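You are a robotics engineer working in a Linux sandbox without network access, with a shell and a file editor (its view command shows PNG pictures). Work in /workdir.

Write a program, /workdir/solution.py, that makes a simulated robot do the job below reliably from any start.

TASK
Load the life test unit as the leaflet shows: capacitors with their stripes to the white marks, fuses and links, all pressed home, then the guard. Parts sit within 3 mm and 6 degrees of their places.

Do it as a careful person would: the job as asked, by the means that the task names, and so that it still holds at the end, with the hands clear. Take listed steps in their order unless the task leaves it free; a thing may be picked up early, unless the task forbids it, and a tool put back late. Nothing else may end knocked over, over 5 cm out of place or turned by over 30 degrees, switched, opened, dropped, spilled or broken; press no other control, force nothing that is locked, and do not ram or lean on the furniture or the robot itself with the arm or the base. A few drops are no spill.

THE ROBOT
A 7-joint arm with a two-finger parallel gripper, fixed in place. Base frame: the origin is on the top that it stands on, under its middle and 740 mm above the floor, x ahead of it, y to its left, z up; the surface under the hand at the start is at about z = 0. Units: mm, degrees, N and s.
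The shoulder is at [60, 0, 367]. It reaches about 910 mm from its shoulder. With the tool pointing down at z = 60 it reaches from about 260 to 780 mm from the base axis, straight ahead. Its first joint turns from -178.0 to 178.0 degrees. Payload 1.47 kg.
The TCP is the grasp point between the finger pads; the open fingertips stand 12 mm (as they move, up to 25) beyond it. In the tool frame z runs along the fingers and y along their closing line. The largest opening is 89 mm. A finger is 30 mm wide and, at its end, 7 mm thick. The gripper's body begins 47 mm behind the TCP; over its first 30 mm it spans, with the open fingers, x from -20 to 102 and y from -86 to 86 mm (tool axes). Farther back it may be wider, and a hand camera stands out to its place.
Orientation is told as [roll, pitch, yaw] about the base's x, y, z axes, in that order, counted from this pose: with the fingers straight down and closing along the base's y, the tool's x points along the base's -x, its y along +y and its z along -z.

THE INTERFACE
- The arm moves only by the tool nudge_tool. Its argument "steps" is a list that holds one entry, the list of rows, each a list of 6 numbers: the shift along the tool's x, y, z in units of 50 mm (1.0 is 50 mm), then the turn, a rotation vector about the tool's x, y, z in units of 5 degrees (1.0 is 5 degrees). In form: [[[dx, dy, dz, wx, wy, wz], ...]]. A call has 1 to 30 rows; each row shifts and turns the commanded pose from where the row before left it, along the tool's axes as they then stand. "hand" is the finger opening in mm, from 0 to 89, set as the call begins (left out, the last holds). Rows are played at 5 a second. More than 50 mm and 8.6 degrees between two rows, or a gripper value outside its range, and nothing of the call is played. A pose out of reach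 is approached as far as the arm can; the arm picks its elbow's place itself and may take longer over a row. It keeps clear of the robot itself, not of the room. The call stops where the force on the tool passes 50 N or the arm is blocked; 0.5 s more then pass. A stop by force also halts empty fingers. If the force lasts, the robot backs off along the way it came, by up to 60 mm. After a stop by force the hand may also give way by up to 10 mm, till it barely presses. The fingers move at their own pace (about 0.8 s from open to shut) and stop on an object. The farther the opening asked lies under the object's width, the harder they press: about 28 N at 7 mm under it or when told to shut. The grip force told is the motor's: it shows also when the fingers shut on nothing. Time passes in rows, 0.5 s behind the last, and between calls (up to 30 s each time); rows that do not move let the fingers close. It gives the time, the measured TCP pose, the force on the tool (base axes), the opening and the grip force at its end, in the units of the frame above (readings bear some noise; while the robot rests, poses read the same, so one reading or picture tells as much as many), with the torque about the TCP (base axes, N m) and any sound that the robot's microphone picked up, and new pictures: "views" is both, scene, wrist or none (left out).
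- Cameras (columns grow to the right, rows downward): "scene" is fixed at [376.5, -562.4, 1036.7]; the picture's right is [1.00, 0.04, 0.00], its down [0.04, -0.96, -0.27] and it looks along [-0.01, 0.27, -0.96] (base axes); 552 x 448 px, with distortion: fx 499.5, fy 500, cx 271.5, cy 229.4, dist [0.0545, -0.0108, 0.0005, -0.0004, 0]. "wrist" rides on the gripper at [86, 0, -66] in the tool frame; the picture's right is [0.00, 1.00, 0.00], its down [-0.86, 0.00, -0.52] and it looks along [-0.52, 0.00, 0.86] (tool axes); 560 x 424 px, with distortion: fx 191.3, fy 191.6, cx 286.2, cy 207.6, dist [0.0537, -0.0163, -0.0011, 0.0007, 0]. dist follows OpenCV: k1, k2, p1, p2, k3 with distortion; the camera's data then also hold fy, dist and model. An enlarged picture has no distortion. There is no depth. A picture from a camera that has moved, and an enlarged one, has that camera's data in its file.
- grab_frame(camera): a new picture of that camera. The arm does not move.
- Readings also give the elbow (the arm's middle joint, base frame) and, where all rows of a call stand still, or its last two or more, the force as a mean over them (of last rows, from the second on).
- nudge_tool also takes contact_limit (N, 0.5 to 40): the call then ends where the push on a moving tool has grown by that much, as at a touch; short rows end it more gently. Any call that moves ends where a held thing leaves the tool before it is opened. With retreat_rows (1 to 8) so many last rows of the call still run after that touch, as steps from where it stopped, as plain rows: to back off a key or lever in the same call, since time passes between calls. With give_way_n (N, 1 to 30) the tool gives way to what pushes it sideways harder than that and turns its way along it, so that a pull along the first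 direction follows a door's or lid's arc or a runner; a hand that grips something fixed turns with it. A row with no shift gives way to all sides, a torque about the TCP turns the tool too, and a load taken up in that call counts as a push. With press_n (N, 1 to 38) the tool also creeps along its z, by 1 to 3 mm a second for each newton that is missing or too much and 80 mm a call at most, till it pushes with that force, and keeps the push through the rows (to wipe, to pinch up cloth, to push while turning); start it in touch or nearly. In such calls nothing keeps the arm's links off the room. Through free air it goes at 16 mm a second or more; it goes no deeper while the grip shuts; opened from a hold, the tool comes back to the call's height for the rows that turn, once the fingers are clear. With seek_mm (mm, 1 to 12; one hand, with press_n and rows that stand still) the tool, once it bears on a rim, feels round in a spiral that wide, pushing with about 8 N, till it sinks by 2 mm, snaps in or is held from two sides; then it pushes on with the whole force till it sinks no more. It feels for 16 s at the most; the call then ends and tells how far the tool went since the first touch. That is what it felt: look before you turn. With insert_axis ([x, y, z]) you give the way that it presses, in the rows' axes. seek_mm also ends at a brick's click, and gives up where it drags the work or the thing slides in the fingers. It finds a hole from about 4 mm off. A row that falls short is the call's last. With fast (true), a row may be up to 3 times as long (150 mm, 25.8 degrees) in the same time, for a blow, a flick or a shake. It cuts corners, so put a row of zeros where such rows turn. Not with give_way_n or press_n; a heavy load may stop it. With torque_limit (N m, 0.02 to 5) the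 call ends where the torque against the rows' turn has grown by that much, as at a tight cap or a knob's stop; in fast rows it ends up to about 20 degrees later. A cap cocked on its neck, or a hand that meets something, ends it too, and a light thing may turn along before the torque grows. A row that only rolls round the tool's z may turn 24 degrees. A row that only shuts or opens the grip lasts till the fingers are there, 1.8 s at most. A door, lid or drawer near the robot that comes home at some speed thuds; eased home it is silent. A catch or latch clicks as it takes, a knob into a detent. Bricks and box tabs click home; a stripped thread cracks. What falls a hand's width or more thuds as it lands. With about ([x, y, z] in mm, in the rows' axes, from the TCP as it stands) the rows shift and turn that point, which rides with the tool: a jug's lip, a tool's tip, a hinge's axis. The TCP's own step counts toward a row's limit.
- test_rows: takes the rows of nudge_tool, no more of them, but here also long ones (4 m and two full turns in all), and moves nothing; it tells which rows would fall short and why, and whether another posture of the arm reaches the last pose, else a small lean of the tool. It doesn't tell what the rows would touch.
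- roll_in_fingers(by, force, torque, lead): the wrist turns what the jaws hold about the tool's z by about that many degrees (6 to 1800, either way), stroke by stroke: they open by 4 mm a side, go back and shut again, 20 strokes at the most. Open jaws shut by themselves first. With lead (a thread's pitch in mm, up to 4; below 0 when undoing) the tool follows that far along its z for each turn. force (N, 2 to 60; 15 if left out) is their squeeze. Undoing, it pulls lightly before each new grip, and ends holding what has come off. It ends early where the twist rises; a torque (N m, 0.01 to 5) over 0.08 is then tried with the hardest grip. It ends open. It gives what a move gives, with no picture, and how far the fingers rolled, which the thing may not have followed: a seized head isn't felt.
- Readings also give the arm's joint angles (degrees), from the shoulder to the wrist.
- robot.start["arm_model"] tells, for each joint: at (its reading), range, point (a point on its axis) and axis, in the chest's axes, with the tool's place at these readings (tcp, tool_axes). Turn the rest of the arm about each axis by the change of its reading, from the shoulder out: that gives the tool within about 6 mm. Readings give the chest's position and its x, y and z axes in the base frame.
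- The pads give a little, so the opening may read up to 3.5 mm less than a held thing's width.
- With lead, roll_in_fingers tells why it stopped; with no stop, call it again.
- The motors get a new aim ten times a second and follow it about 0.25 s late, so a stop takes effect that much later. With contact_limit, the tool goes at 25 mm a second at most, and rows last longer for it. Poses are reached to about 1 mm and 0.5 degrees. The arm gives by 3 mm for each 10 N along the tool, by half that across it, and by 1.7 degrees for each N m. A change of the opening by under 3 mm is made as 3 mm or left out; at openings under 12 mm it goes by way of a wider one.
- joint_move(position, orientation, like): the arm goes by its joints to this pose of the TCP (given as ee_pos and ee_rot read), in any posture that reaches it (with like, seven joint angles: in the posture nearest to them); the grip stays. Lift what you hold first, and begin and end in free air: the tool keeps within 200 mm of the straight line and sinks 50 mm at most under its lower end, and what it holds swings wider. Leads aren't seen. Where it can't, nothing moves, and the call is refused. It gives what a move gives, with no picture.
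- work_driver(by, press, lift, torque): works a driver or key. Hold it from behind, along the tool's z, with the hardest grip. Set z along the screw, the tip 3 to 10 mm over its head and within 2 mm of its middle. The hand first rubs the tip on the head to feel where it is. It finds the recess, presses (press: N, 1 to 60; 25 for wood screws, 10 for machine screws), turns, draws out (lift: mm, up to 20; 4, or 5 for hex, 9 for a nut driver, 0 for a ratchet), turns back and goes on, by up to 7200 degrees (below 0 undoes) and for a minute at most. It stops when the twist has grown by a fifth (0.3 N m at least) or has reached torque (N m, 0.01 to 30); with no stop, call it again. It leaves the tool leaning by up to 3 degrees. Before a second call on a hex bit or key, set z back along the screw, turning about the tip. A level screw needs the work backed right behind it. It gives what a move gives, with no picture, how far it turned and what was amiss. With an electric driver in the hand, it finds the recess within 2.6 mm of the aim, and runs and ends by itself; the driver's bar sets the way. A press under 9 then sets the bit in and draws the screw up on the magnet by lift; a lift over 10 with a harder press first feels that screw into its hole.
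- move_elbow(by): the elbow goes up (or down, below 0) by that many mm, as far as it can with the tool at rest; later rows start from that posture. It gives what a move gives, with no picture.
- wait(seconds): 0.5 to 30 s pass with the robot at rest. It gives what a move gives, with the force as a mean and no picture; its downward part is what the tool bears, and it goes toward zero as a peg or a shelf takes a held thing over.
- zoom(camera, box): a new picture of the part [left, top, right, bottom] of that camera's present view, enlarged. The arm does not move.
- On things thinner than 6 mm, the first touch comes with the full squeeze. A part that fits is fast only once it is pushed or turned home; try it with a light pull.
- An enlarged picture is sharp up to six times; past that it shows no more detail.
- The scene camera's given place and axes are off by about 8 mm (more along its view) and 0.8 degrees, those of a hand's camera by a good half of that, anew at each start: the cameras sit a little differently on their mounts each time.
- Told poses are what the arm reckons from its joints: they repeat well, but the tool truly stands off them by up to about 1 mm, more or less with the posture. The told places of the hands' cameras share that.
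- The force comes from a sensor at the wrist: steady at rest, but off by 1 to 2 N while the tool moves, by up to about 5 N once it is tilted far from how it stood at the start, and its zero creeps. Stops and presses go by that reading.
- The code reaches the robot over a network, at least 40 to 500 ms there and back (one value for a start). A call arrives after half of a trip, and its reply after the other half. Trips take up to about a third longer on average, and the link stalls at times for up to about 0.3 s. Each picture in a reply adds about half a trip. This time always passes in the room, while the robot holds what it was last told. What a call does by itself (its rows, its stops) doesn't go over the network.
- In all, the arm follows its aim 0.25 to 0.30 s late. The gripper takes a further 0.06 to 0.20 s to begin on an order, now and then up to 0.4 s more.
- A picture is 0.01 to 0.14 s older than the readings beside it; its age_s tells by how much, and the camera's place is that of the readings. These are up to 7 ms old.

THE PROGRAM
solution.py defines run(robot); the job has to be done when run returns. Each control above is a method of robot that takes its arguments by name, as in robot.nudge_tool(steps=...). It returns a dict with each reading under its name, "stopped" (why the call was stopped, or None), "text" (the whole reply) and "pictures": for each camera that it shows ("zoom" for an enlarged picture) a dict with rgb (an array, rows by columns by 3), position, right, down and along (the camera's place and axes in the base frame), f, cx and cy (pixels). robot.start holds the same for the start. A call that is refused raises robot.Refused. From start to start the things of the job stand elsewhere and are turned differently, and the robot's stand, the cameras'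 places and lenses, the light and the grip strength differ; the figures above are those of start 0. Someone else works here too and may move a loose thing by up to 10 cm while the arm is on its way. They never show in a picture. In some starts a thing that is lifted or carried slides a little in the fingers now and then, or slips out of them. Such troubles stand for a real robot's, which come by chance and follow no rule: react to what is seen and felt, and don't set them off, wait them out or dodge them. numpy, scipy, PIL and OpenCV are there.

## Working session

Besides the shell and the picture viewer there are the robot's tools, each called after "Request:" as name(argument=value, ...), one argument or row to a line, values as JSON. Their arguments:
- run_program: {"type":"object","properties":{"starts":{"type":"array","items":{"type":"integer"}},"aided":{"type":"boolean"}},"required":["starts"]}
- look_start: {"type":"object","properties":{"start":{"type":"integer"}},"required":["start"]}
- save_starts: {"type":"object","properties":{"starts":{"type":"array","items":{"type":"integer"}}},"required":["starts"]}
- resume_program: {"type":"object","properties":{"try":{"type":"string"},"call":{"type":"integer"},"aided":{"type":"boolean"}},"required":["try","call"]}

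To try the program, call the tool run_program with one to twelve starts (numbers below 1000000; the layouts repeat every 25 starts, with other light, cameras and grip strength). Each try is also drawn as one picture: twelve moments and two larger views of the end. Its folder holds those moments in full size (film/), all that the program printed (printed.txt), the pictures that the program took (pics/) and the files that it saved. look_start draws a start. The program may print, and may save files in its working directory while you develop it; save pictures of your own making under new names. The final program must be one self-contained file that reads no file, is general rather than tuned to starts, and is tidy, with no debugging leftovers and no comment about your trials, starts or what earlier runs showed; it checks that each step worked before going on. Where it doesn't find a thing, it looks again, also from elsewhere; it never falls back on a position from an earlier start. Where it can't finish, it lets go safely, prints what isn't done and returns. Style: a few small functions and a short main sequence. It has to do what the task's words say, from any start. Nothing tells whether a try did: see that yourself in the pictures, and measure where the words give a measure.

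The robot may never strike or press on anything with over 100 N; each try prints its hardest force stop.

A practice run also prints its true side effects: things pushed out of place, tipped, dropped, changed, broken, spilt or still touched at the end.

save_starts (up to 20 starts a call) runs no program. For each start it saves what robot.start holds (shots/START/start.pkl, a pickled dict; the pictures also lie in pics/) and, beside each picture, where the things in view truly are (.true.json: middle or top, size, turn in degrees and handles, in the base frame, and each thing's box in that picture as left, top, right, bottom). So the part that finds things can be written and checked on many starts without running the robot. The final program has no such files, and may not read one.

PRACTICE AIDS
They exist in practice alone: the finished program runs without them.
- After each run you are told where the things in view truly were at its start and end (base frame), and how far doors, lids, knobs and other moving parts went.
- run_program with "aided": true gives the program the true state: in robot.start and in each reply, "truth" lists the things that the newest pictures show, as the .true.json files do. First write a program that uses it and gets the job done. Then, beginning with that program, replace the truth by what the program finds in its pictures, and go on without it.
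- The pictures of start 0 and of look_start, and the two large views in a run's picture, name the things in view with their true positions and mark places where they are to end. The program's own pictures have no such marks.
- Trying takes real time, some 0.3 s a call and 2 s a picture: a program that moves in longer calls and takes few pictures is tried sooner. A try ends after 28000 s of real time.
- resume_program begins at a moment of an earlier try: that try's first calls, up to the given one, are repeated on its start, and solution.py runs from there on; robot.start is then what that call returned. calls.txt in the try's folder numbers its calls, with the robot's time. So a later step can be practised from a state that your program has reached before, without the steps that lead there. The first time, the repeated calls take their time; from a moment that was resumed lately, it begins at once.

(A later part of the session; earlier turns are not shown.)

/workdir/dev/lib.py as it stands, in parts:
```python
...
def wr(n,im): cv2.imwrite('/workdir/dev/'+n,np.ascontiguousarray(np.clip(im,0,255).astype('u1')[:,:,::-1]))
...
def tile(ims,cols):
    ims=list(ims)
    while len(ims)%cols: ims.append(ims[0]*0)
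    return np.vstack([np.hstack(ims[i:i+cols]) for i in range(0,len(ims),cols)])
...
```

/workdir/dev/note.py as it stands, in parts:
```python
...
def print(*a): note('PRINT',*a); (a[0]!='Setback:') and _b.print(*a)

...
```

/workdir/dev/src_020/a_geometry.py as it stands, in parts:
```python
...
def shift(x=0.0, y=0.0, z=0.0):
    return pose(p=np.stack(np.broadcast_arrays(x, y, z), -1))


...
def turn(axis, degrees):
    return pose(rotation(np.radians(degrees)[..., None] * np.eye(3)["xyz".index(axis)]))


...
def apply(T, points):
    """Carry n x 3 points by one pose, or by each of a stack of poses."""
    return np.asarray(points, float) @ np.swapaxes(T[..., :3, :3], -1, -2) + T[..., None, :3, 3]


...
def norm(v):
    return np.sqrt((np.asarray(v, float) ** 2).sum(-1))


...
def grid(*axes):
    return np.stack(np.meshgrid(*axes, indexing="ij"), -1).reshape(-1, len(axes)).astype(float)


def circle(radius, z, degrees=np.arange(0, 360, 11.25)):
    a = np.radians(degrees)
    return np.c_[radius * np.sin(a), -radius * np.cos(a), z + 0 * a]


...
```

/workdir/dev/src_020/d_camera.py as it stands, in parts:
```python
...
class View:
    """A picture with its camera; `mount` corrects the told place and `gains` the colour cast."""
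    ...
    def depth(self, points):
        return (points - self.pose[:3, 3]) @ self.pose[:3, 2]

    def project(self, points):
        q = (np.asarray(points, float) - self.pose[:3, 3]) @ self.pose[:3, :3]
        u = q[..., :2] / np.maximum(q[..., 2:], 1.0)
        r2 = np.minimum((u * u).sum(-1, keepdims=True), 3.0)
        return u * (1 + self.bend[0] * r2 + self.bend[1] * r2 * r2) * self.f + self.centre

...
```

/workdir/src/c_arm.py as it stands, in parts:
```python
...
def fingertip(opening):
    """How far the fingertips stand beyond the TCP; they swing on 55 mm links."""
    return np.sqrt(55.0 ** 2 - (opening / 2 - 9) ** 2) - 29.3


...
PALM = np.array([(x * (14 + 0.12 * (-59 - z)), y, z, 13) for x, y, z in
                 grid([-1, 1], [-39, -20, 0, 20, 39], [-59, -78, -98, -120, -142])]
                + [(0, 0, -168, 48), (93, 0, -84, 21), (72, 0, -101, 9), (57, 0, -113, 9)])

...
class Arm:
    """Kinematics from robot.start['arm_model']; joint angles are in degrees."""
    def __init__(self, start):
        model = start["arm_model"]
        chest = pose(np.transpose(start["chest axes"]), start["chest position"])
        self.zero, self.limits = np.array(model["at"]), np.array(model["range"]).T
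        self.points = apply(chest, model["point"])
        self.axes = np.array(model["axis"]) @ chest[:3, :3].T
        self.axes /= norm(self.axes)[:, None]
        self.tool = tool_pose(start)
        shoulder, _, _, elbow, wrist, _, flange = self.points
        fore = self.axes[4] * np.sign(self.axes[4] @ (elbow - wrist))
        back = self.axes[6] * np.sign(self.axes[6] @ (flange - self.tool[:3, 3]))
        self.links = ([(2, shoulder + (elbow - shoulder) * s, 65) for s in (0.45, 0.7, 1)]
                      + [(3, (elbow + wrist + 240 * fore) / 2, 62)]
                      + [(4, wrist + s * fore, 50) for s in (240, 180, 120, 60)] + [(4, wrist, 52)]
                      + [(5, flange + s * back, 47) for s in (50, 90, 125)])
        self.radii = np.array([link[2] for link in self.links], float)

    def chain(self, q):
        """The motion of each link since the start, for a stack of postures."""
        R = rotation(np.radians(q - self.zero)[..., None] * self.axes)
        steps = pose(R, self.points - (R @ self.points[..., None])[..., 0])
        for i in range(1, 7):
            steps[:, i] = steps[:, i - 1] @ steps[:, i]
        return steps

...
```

Request:
run_program(
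  starts=[23,0],
  aided=true,
)

```text
start 23: the program ran to its end; ended at 30 s after 28 calls; force stops 0; side effects: none; picture: runs/025_start23/film.png
truly, at the start (base frame, mm): life test unit middle [393.0, -300.0, 30.0], turned -45.0 degrees; clear guard middle [646.0, -391.0, 48.0], turned -45.0 degrees; blue test capacitor middle [298.0, -12.0, 27.0], turned 5.0 degrees; brown test capacitor middle [477.0, -136.0, 25.0], turned -50.0 degrees; blue test capacitor middle [258.0, -214.0, 27.0], turned -44.0 degrees; brown test capacitor middle [252.0, -154.0, 24.0], turned -59.0 degrees; blue test capacitor middle [174.0, -46.0, 27.0], turned -177.0 degrees; brown test capacitor middle [205.0, -225.0, 25.0], turned 8.0 degrees; yellow plug-in fuse middle [562.0, -463.0, 29.0], turned -45.0 degrees; red plug-in fuse middle [454.0, -524.0, 17.0], turned -118.0 degrees; orange plug-in fuse middle [559.0, -288.0, 17.0], turned -136.0 degrees; white link plug middle [355.0, -452.0, 18.0], turned 156.0 degrees; white link plug middle [430.0, -490.0, 18.0], turned 95.0 degrees; leaflet middle [700.0, -91.0, 133.0], turned -30.0 degrees; life test kit board middle [414.0, -279.0, 13.0], turned -45.0 degrees; red banana plug middle [217.0, 69.0, 6.0], turned -45.0 degrees
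truly, at the end (base frame, mm): life test unit middle [393.0, -300.0, 30.0], turned -45.0 degrees; clear guard middle [646.0, -391.0, 48.0], turned -45.0 degrees; brown test capacitor middle [477.0, -136.0, 25.0], turned -50.0 degrees; blue test capacitor middle [258.0, -214.0, 27.0], turned -44.0 degrees; brown test capacitor middle [252.0, -154.0, 24.0], turned -59.0 degrees; blue test capacitor middle [174.0, -46.0, 27.0], turned -177.0 degrees; brown test capacitor middle [205.0, -225.0, 25.0], turned 8.0 degrees; yellow plug-in fuse middle [562.0, -463.0, 29.0], turned -45.0 degrees; red plug-in fuse middle [454.0, -524.0, 17.0], turned -118.0 degrees; orange plug-in fuse middle [559.0, -288.0, 17.0], turned -136.0 degrees; white link plug middle [355.0, -452.0, 18.0], turned 156.0 degrees; white link plug middle [430.0, -490.0, 18.0], turned 95.0 degrees; leaflet middle [700.0, -91.0, 133.0], turned -30.0 degrees; life test kit board middle [414.0, -279.0, 13.0], turned -45.0 degrees; black banana plug middle [762.0, -476.0, 6.0], turned -45.0 degrees

start 0: the program ran to its end; ended at 32 s after 28 calls; force stops 0; side effects: none; picture: runs/025_start0/film.png
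truly, at the start (base frame, mm): life test unit middle [393.0, -300.0, 30.0], turned -45.0 degrees; clear guard middle [646.0, -391.0, 48.0], turned -45.0 degrees; blue test capacitor middle [181.0, -202.0, 27.0], turned -11.0 degrees; brown test capacitor middle [326.0, -159.0, 25.0], turned -70.0 degrees; blue test capacitor middle [426.0, -32.0, 21.0], turned 34.0 degrees; brown test capacitor middle [243.0, -205.0, 25.0], turned -45.0 degrees; blue test capacitor middle [198.0, -60.0, 27.0], turned -148.0 degrees; brown test capacitor middle [305.0, -10.0, 25.0], turned 174.0 degrees; yellow plug-in fuse middle [526.0, -432.0, 30.0], turned 107.0 degrees; red plug-in fuse middle [336.0, -438.0, 10.0], turned -47.0 degrees; orange plug-in fuse middle [514.0, -571.0, 17.0], turned -137.0 degrees; white link plug middle [452.0, -152.0, 18.0], turned -175.0 degrees; white link plug middle [537.0, -588.0, 18.0], turned 21.0 degrees; leaflet middle [604.0, -23.0, 133.0], turned -45.0 degrees; life test kit board middle [414.0, -279.0, 13.0], turned -45.0 degrees; red banana plug middle [217.0, 69.0, 6.0], turned -45.0 degrees
truly, at the end (base frame, mm): life test unit middle [393.0, -300.0, 30.0], turned -45.0 degrees; clear guard middle [646.0, -391.0, 48.0], turned -45.0 degrees; blue test capacitor middle [181.0, -202.0, 27.0], turned -11.0 degrees; brown test capacitor middle [326.0, -159.0, 25.0], turned -70.0 degrees; blue test capacitor middle [426.0, -32.0, 21.0], turned 34.0 degrees; brown test capacitor middle [243.0, -205.0, 25.0], turned -45.0 degrees; blue test capacitor middle [198.0, -60.0, 27.0], turned -148.0 degrees; yellow plug-in fuse middle [526.0, -432.0, 30.0], turned 107.0 degrees; red plug-in fuse middle [336.0, -438.0, 10.0], turned -47.0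 degrees; orange plug-in fuse middle [514.0, -571.0, 17.0], turned -137.0 degrees; white link plug middle [452.0, -152.0, 18.0], turned -175.0 degrees; white link plug middle [537.0, -588.0, 18.0], turned 21.0 degrees; leaflet middle [604.0, -23.0, 133.0], turned -45.0 degrees; life test kit board middle [414.0, -279.0, 13.0], turned -45.0 degrees; black banana plug middle [762.0, -476.0, 6.0], turned -45.0 degrees
```

```bash
cd /workdir; cat > dev/t7.py <<'E'
exec(open('/workdir/dev/lib.py').read())
out,st=pickle.load(open('/workdir/runs/025_start23/out.pkl','rb')); arm=Arm(st); ims=[]
for z,T,q,w,roll in out:
    v=View(z); im=np.clip(v.rgb,0,255).astype('u1').copy()
    S=np.vstack([PALM]); C=apply(T,S[:,:3]); R=list(S[:,3])
    ch=arm.chain(q[None]); C=np.vstack([C]+[apply(ch[:,i],[c])[0] for i,c,_ in arm.links[4:]]); R+=list(arm.radii[4:])
    m=np.zeros(im.shape[:2],'u1')
    for c,r in zip(C,R): cv2.circle(m,tuple(v.project(c).round().astype(int)),int(r*v.f/v.depth(c)),255,-1)
    cs,_=cv2.findContours(m,cv2.RETR_LIST,cv2.CHAIN_APPROX_NONE); cv2.drawContours(im,cs,-1,(0,255,0),1)
    cv2.putText(im,f'{roll} {q.round()}',(4,14),0,.45,(255,0,255),1); ims.append(im)
wr('a.png',tile(ims,4))
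E
python dev/t7.py
```

```text
(no output)
```

View /workdir/dev/a.png

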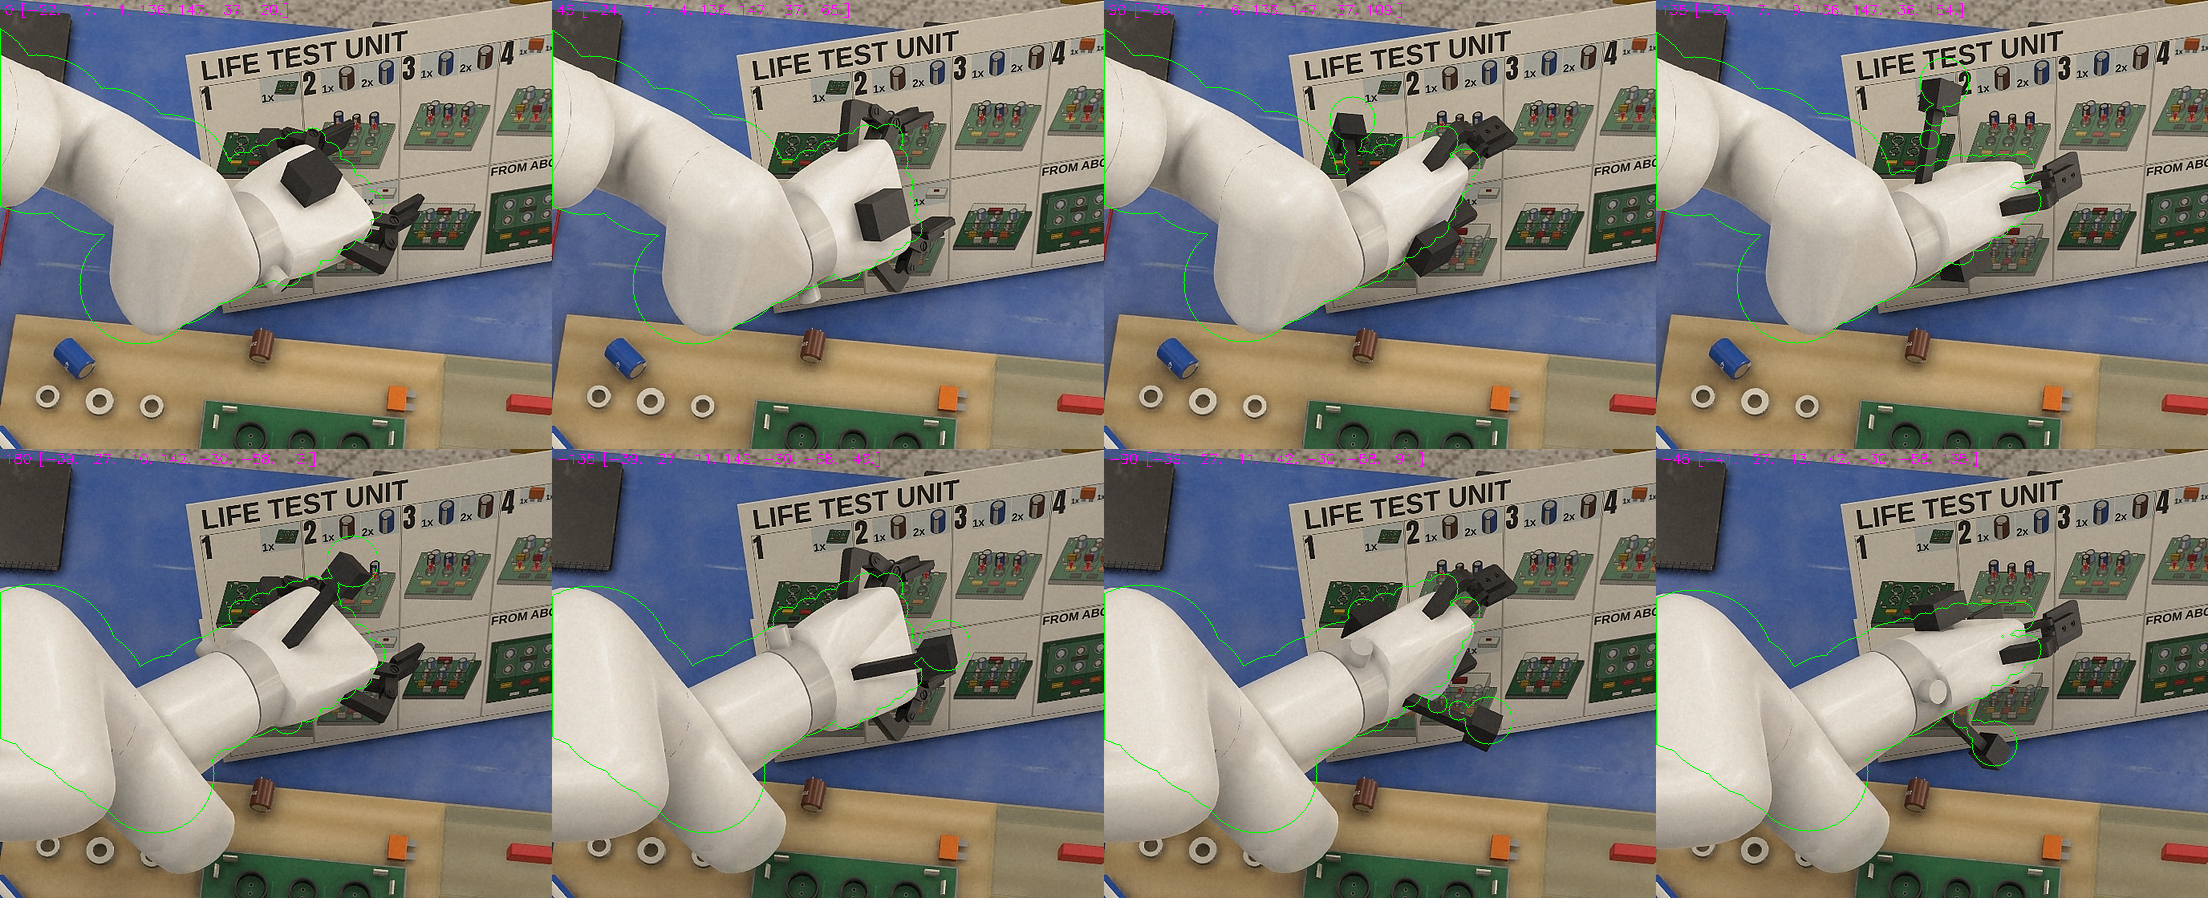

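```bash
cd /workdir; cat > dev/t7.py <<'E'
exec(open('/workdir/dev/lib.py').read())
out,st=pickle.load(open('/workdir/runs/025_start23/out.pkl','rb')); arm=Arm(st); ims=[]
print(arm.points.round(),arm.axes.round(2),arm.tool.round(2))
for k in (0,1,2,3,6,7):
    z,T,q,w,roll=out[k]
    v=View(z); im=np.clip(v.rgb,0,255).astype('u1')[60:340,220:480]
    im=cv2.resize((255*(im/255.)**.6).astype('u1'),None,fx=2.5,fy=2.5,interpolation=cv2.INTER_CUBIC)
    for p in [(0,s*w/2,fingertip(w)) for s in(-1,1)]+[(15*a,s*w/2,fingertip(w)) for s in(-1,1) for a in (-1,1)]:
        cv2.circle(im,tuple(((v.project(apply(T,[p])[0])-[220,60]+.5)*2.5).round().astype(int)),2,(0,255,0),-1)
    cv2.putText(im,f'{k} {roll}',(4,14),0,.45,(255,0,255),1); ims.append(im)
wr('a.png',tile(ims,3))
E
python dev/t7.py
```

```text
[[ 60.   0. 367.]
 [ 60.   0. 367.]
 [ 74. 227. 552.]
 [123. 213. 565.]
 [407.   8. 549.]
 [407.   8. 549.]
 [461. -47. 452.]] [[ 0.    0.    1.  ]
 [ 1.   -0.06  0.  ]
 [ 0.05  0.78  0.63]
 [ 0.37  0.57 -0.73]
 [ 0.69 -0.7  -0.2 ]
 [ 0.71  0.7  -0.  ]
 [ 0.   -0.   -1.  ]] [[ -1.   -0.    0.  460.5]
 [ -0.    1.   -0.  -46.9]
 [ -0.   -0.   -1.  301.8]
 [  0.    0.    0.    1. ]]
```

View /workdir/dev/a.png

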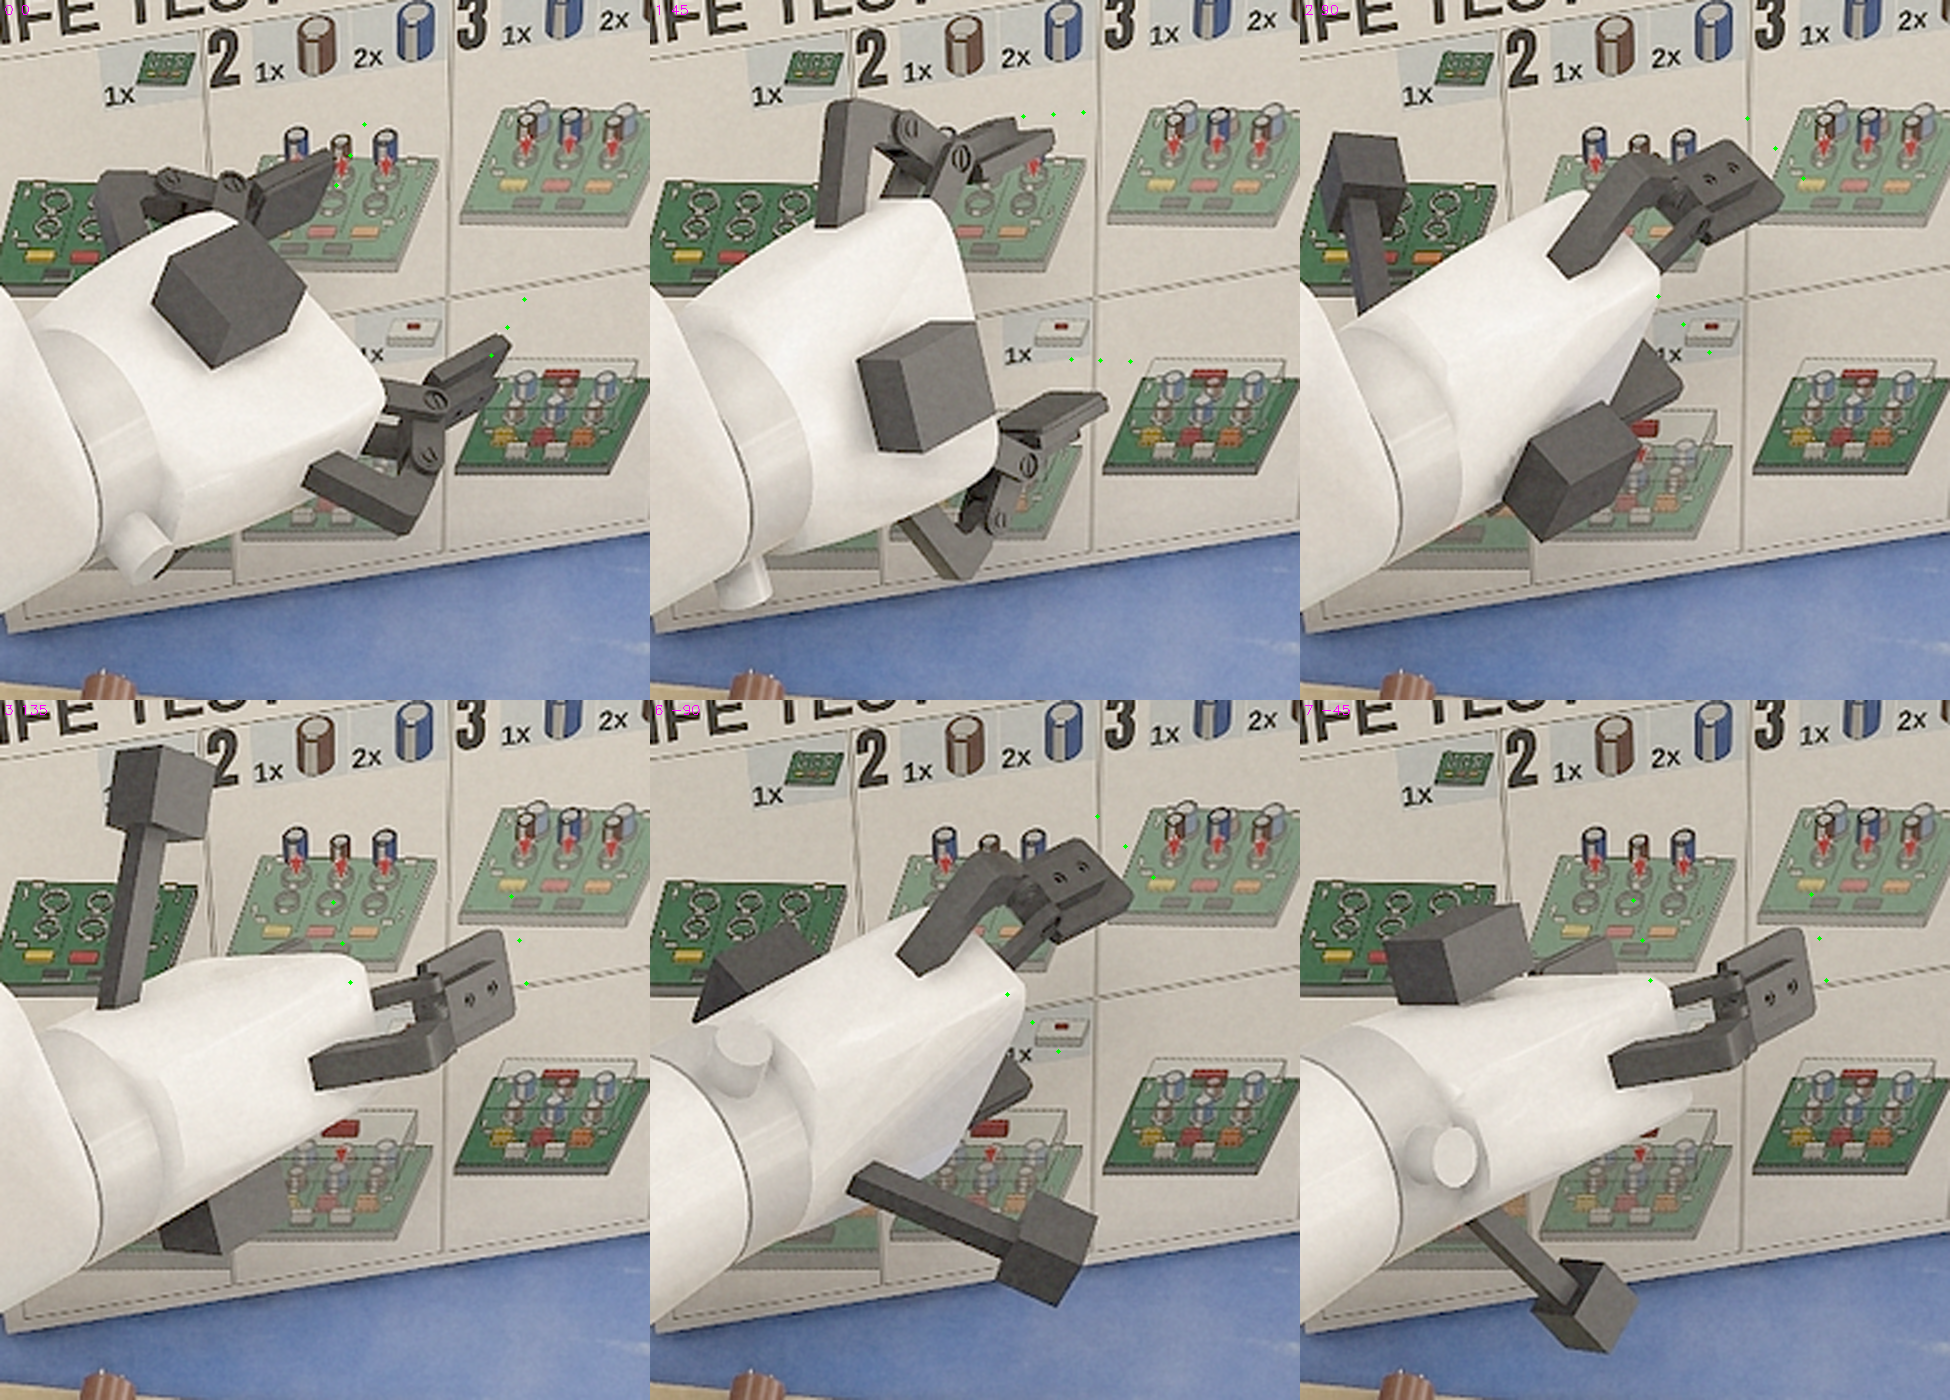

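```bash
cd /workdir; cat > dev/t7.py <<'E'
exec(open('/workdir/dev/lib.py').read())
out,st=pickle.load(open('/workdir/runs/025_start23/out.pkl','rb')); arm=Arm(st)
C={0:[(162,262),(237,222),(306,287),(229,331),(152,303),(212,369),(289,331)],
1:[(251,352),(325,321),(347,413),(272,450),(206,360),(229,451),(280,322)],
2:[(230,443),(306,401),(341,446),(268,490),(316,498),(243,542),(203,499)],
7:[(84,239),(148,241),(218,203),(230,268),(161,305),(96,303),(162,207)]}
def pr(k,P,off): return (View(out[k][0]).project(apply(out[k][1],P))-[220,60]+.5)*2.5+off
sg=grid([-1,1],[-1,1],[-1,1])
def res(v):
    P=apply(shift(*v[:3])@turn('y',v[6]),sg*v[3:6]); r=[]
    for k,c in C.items():
        d=pr(k,P,v[7:9])[None]-np.array(c)[:,None]; r.append(d[np.arange(len(c)),norm(d).argmin(1)].ravel())
    return np.r_[np.concatenate(r),(v[7:9]-[-18,30])*1.0]
best=min((least_squares(res,np.r_[x,0,z,14,20,18,a,-18,30],loss='soft_l1') for x in(-40,-55) for z in(-90,-110) for a in(-20,0,20)),key=lambda f:f.cost)
v=best.x; print(v,np.abs(best.fun).mean()); print(apply(shift(*v[:3])@turn('y',v[6]),sg*v[3:6]))
# knob end, camera cube
def tri(obs,x0): 
    f=least_squares(lambda p:np.concatenate([pr(k,[p],v[7:9])[0]-u for k,u in obs.items()]),x0); return f.x,f.fun
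print('knob',tri({0:(152,564),1:(92,600),6:(92,350),7:(155,458)},[0,50,-160.]))
print('cam',tri({2:(64,184),3:(160,95),6:(397,548),7:(285,607)},[90,0,-80.]))
# wrist housing end in the lower row, in link frames
ims=[]
for k in (0,4,7):
    z,T,q,w,roll=out[k]; V=View(z); V.centre=V.centre+v[7:9]/2.5; im=np.clip(V.rgb,0,255).astype('u1').copy(); ch=arm.chain(q[None])[0]
    wr_=apply(ch[4],[arm.points[4]])[0]; ax=ch[4][:3,:3]@arm.axes[5]
    for s in range(-150,151,25):
        p=V.project(wr_+s*ax); cv2.circle(im,tuple(p.round().astype(int)),2,(255,0,0),-1); cv2.putText(im,str(s),tuple(p.round().astype(int)),0,.35,(0,0,255),1)
    for i,c,r in arm.links:
        c=apply(ch[i],[c])[0]; cv2.circle(im,tuple(V.project(c).round().astype(int)),int(r*V.f/V.depth(c)),(0,200,0),1)
    ims.append(im)
print((arm.points[6]-arm.points[5])@arm.axes[5])
wr('a.png',tile(ims,3))
E
python dev/t7.py
```

```text
[-43.07   0.51 -98.28  10.3   15.24  17.51   0.1  -17.09  32.55] 2.045463677249134
[[ -53.4   -14.73 -115.77]
 [ -53.34  -14.73  -80.76]
 [ -53.4    15.75 -115.77]
 [ -53.34   15.75  -80.76]
 [ -32.8   -14.73 -115.8 ]
 [ -32.74  -14.73  -80.79]
 [ -32.8    15.75 -115.8 ]
 [ -32.74   15.75  -80.79]]
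knob (array([   0.22,  -50.46, -161.6 ]), array([-2.81,  1.73,  1.77, -2.11,  1.91, -4.07, -2.36,  1.42]))
cam (array([ 90.04,  -1.21, -80.8 ]), array([ 0.31,  1.8 ,  1.2 , -0.24, -0.7 ,  1.45,  1.07,  0.73]))
-0.05045927664879109
```

View /workdir/dev/a.png

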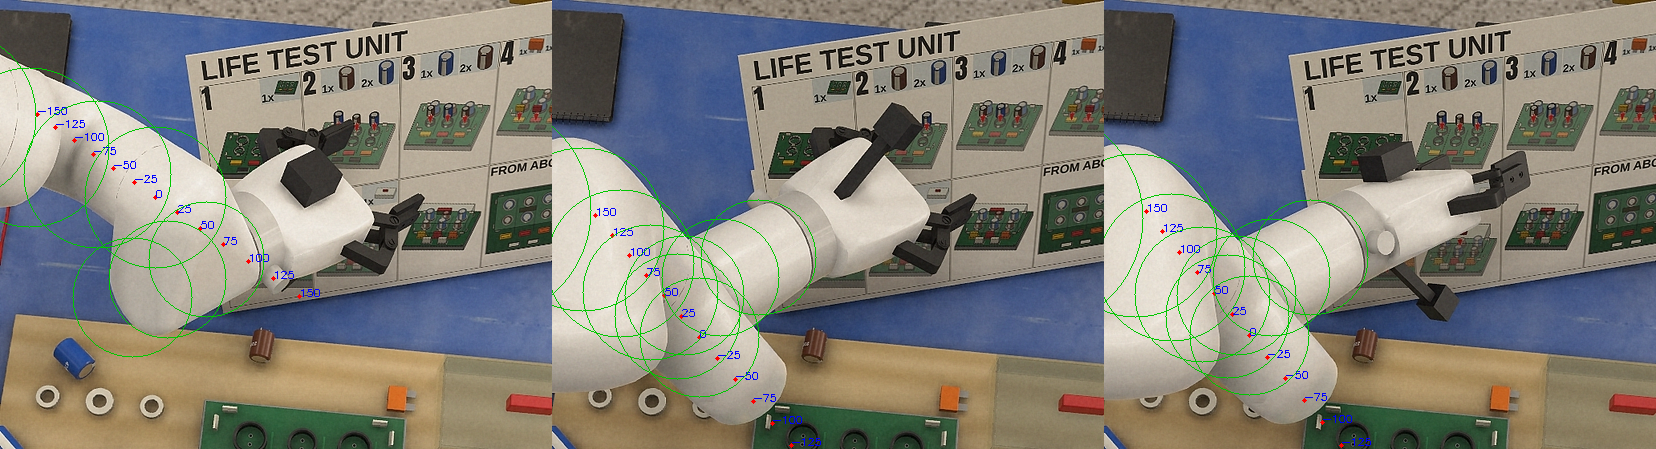

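```bash
cd /workdir; cat > dev/ed.py <<'E'
def sub(path,a,b,n=1):
    s=open(path).read(); assert s.count(a)>=1,(path,a); open(path,'w').write(s.replace(a,b) if n==0 else s.replace(a,b,n))
def between(path,a,b,new):
    s=open(path).read(); i=s.index(a); j=s.index(b,i); open(path,'w').write(s[:i]+new+s[j:])
A,B,C,D,E,F,G,H,I,J=(__import__('glob').glob(f'/workdir/src/{c}_*.py')[0] for c in 'abcdefghij')
E
python - <<'E'
exec(open('dev/ed.py').read())
sub(C,'''                + [(0, 0, -168, 48), (93, 0, -84, 21),''','''                + [(-47, y, z, 8) for y, z in grid([-9, 9], [-87, -98, -110])]
                + [(0, 0, -168, 48), (0, -44, -162, 12), (93, 0, -84, 21),''')
sub(C,'''for s in (50, 90, 125)])''','''for s in (50, 90, 125)] + [(4, wrist - 62 * self.axes[5], 44)])''')
E
cat dev/sim.py
```

```text
from lib import *
import sys
cv2.setNumThreads(1)
R=pickle.load(open('fits.pkl','rb'))
class H: pass
def world(s):
    d=data(s); kit,leaf=pickle.load(open('kits.pkl','rb'))[s]
    h=H(); h.arm=Arm(d['start']); h.joints=np.array([0,0,0,80,0,80,0.]); b=Bench(h,None); b.kit=kit; b.leaflet=leaf; b.unit=flat(*d['unit'][:2,3],heading(d['unit']))
    for r in R:
        if r['s']==s:
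            T=shift(z=1)@r['T']
            if (s,r['i'])==(12,9): T=shift(*r['t']['centre'])@turn('z',r['t']['yaw'])@turn('x',90)@shift(z=5.6)
            if r['i']==0: T=flat(*T[:2,3],heading(T),72.5)
            b.parts.append(Part(ORDER[r['i']],T))
    return b,Worker(b)
def one(s):
    b,w=world(s); out=[]; T0=time.time()
    for i,so in enumerate(SOCKETS):
        o=f'{i}:'
        for _ in range(6):
            t0=time.time()
            try: part,m,last=next_move(w,so)
            except Setback:
                o+='NONE'; pickle.dump((b.kit,b.leaflet,b.unit,[(KINDS.index(p.kind),p.pose) for p in b.parts],[SOCKETS.index(x) for x in b.filled]),open(f'none_{s}_{i}.pkl','wb')); b.filled.append(so); break
            a,c=part.pose@m.grip,m.goal@m.grip
            o+=('' if part.kind is so.kind else f'({name_of(part.kind)})')+f"{m.cost:.0f}|{lean_of(a):.0f}>{lean_of(c):.0f}"+(('U' if c[2,0]>0 else 'D') if last and i>5 else '')+('!' if m.opening-m.width<10 else '')+(f'({time.time()-t0:.0f}s)' if time.time()-t0>8 else '')
            part.pose=m.goal; w.hand.joints=m.postures[1]
            if last: b.parts.remove(part); b.filled.append(so); break
            o+='P,' if not m.firm else 'R,' if m.goal[2,2]>.9 else 'L,'
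        out.append(o)
    if b.loose(GUARD):
        g=b.loose(GUARD)[0]; m=cheapest(w,[g],lambda *_:Goals(b.unit@flat(0,GUARD_Y,np.array([0,180]),PCB_TOP+GUARD_DROP),np.zeros(2),25)); out.append('G:'+(f'{m[1].cost:.0f}' if m else 'NONE'))
    print(s,f'[{time.time()-T0:.0f}s]',' '.join(out),flush=True)
if __name__=='__main__':
    from multiprocessing import Pool
    Pool(2).map(one,[int(a) for a in sys.argv[1:]] or range(25),1)
```

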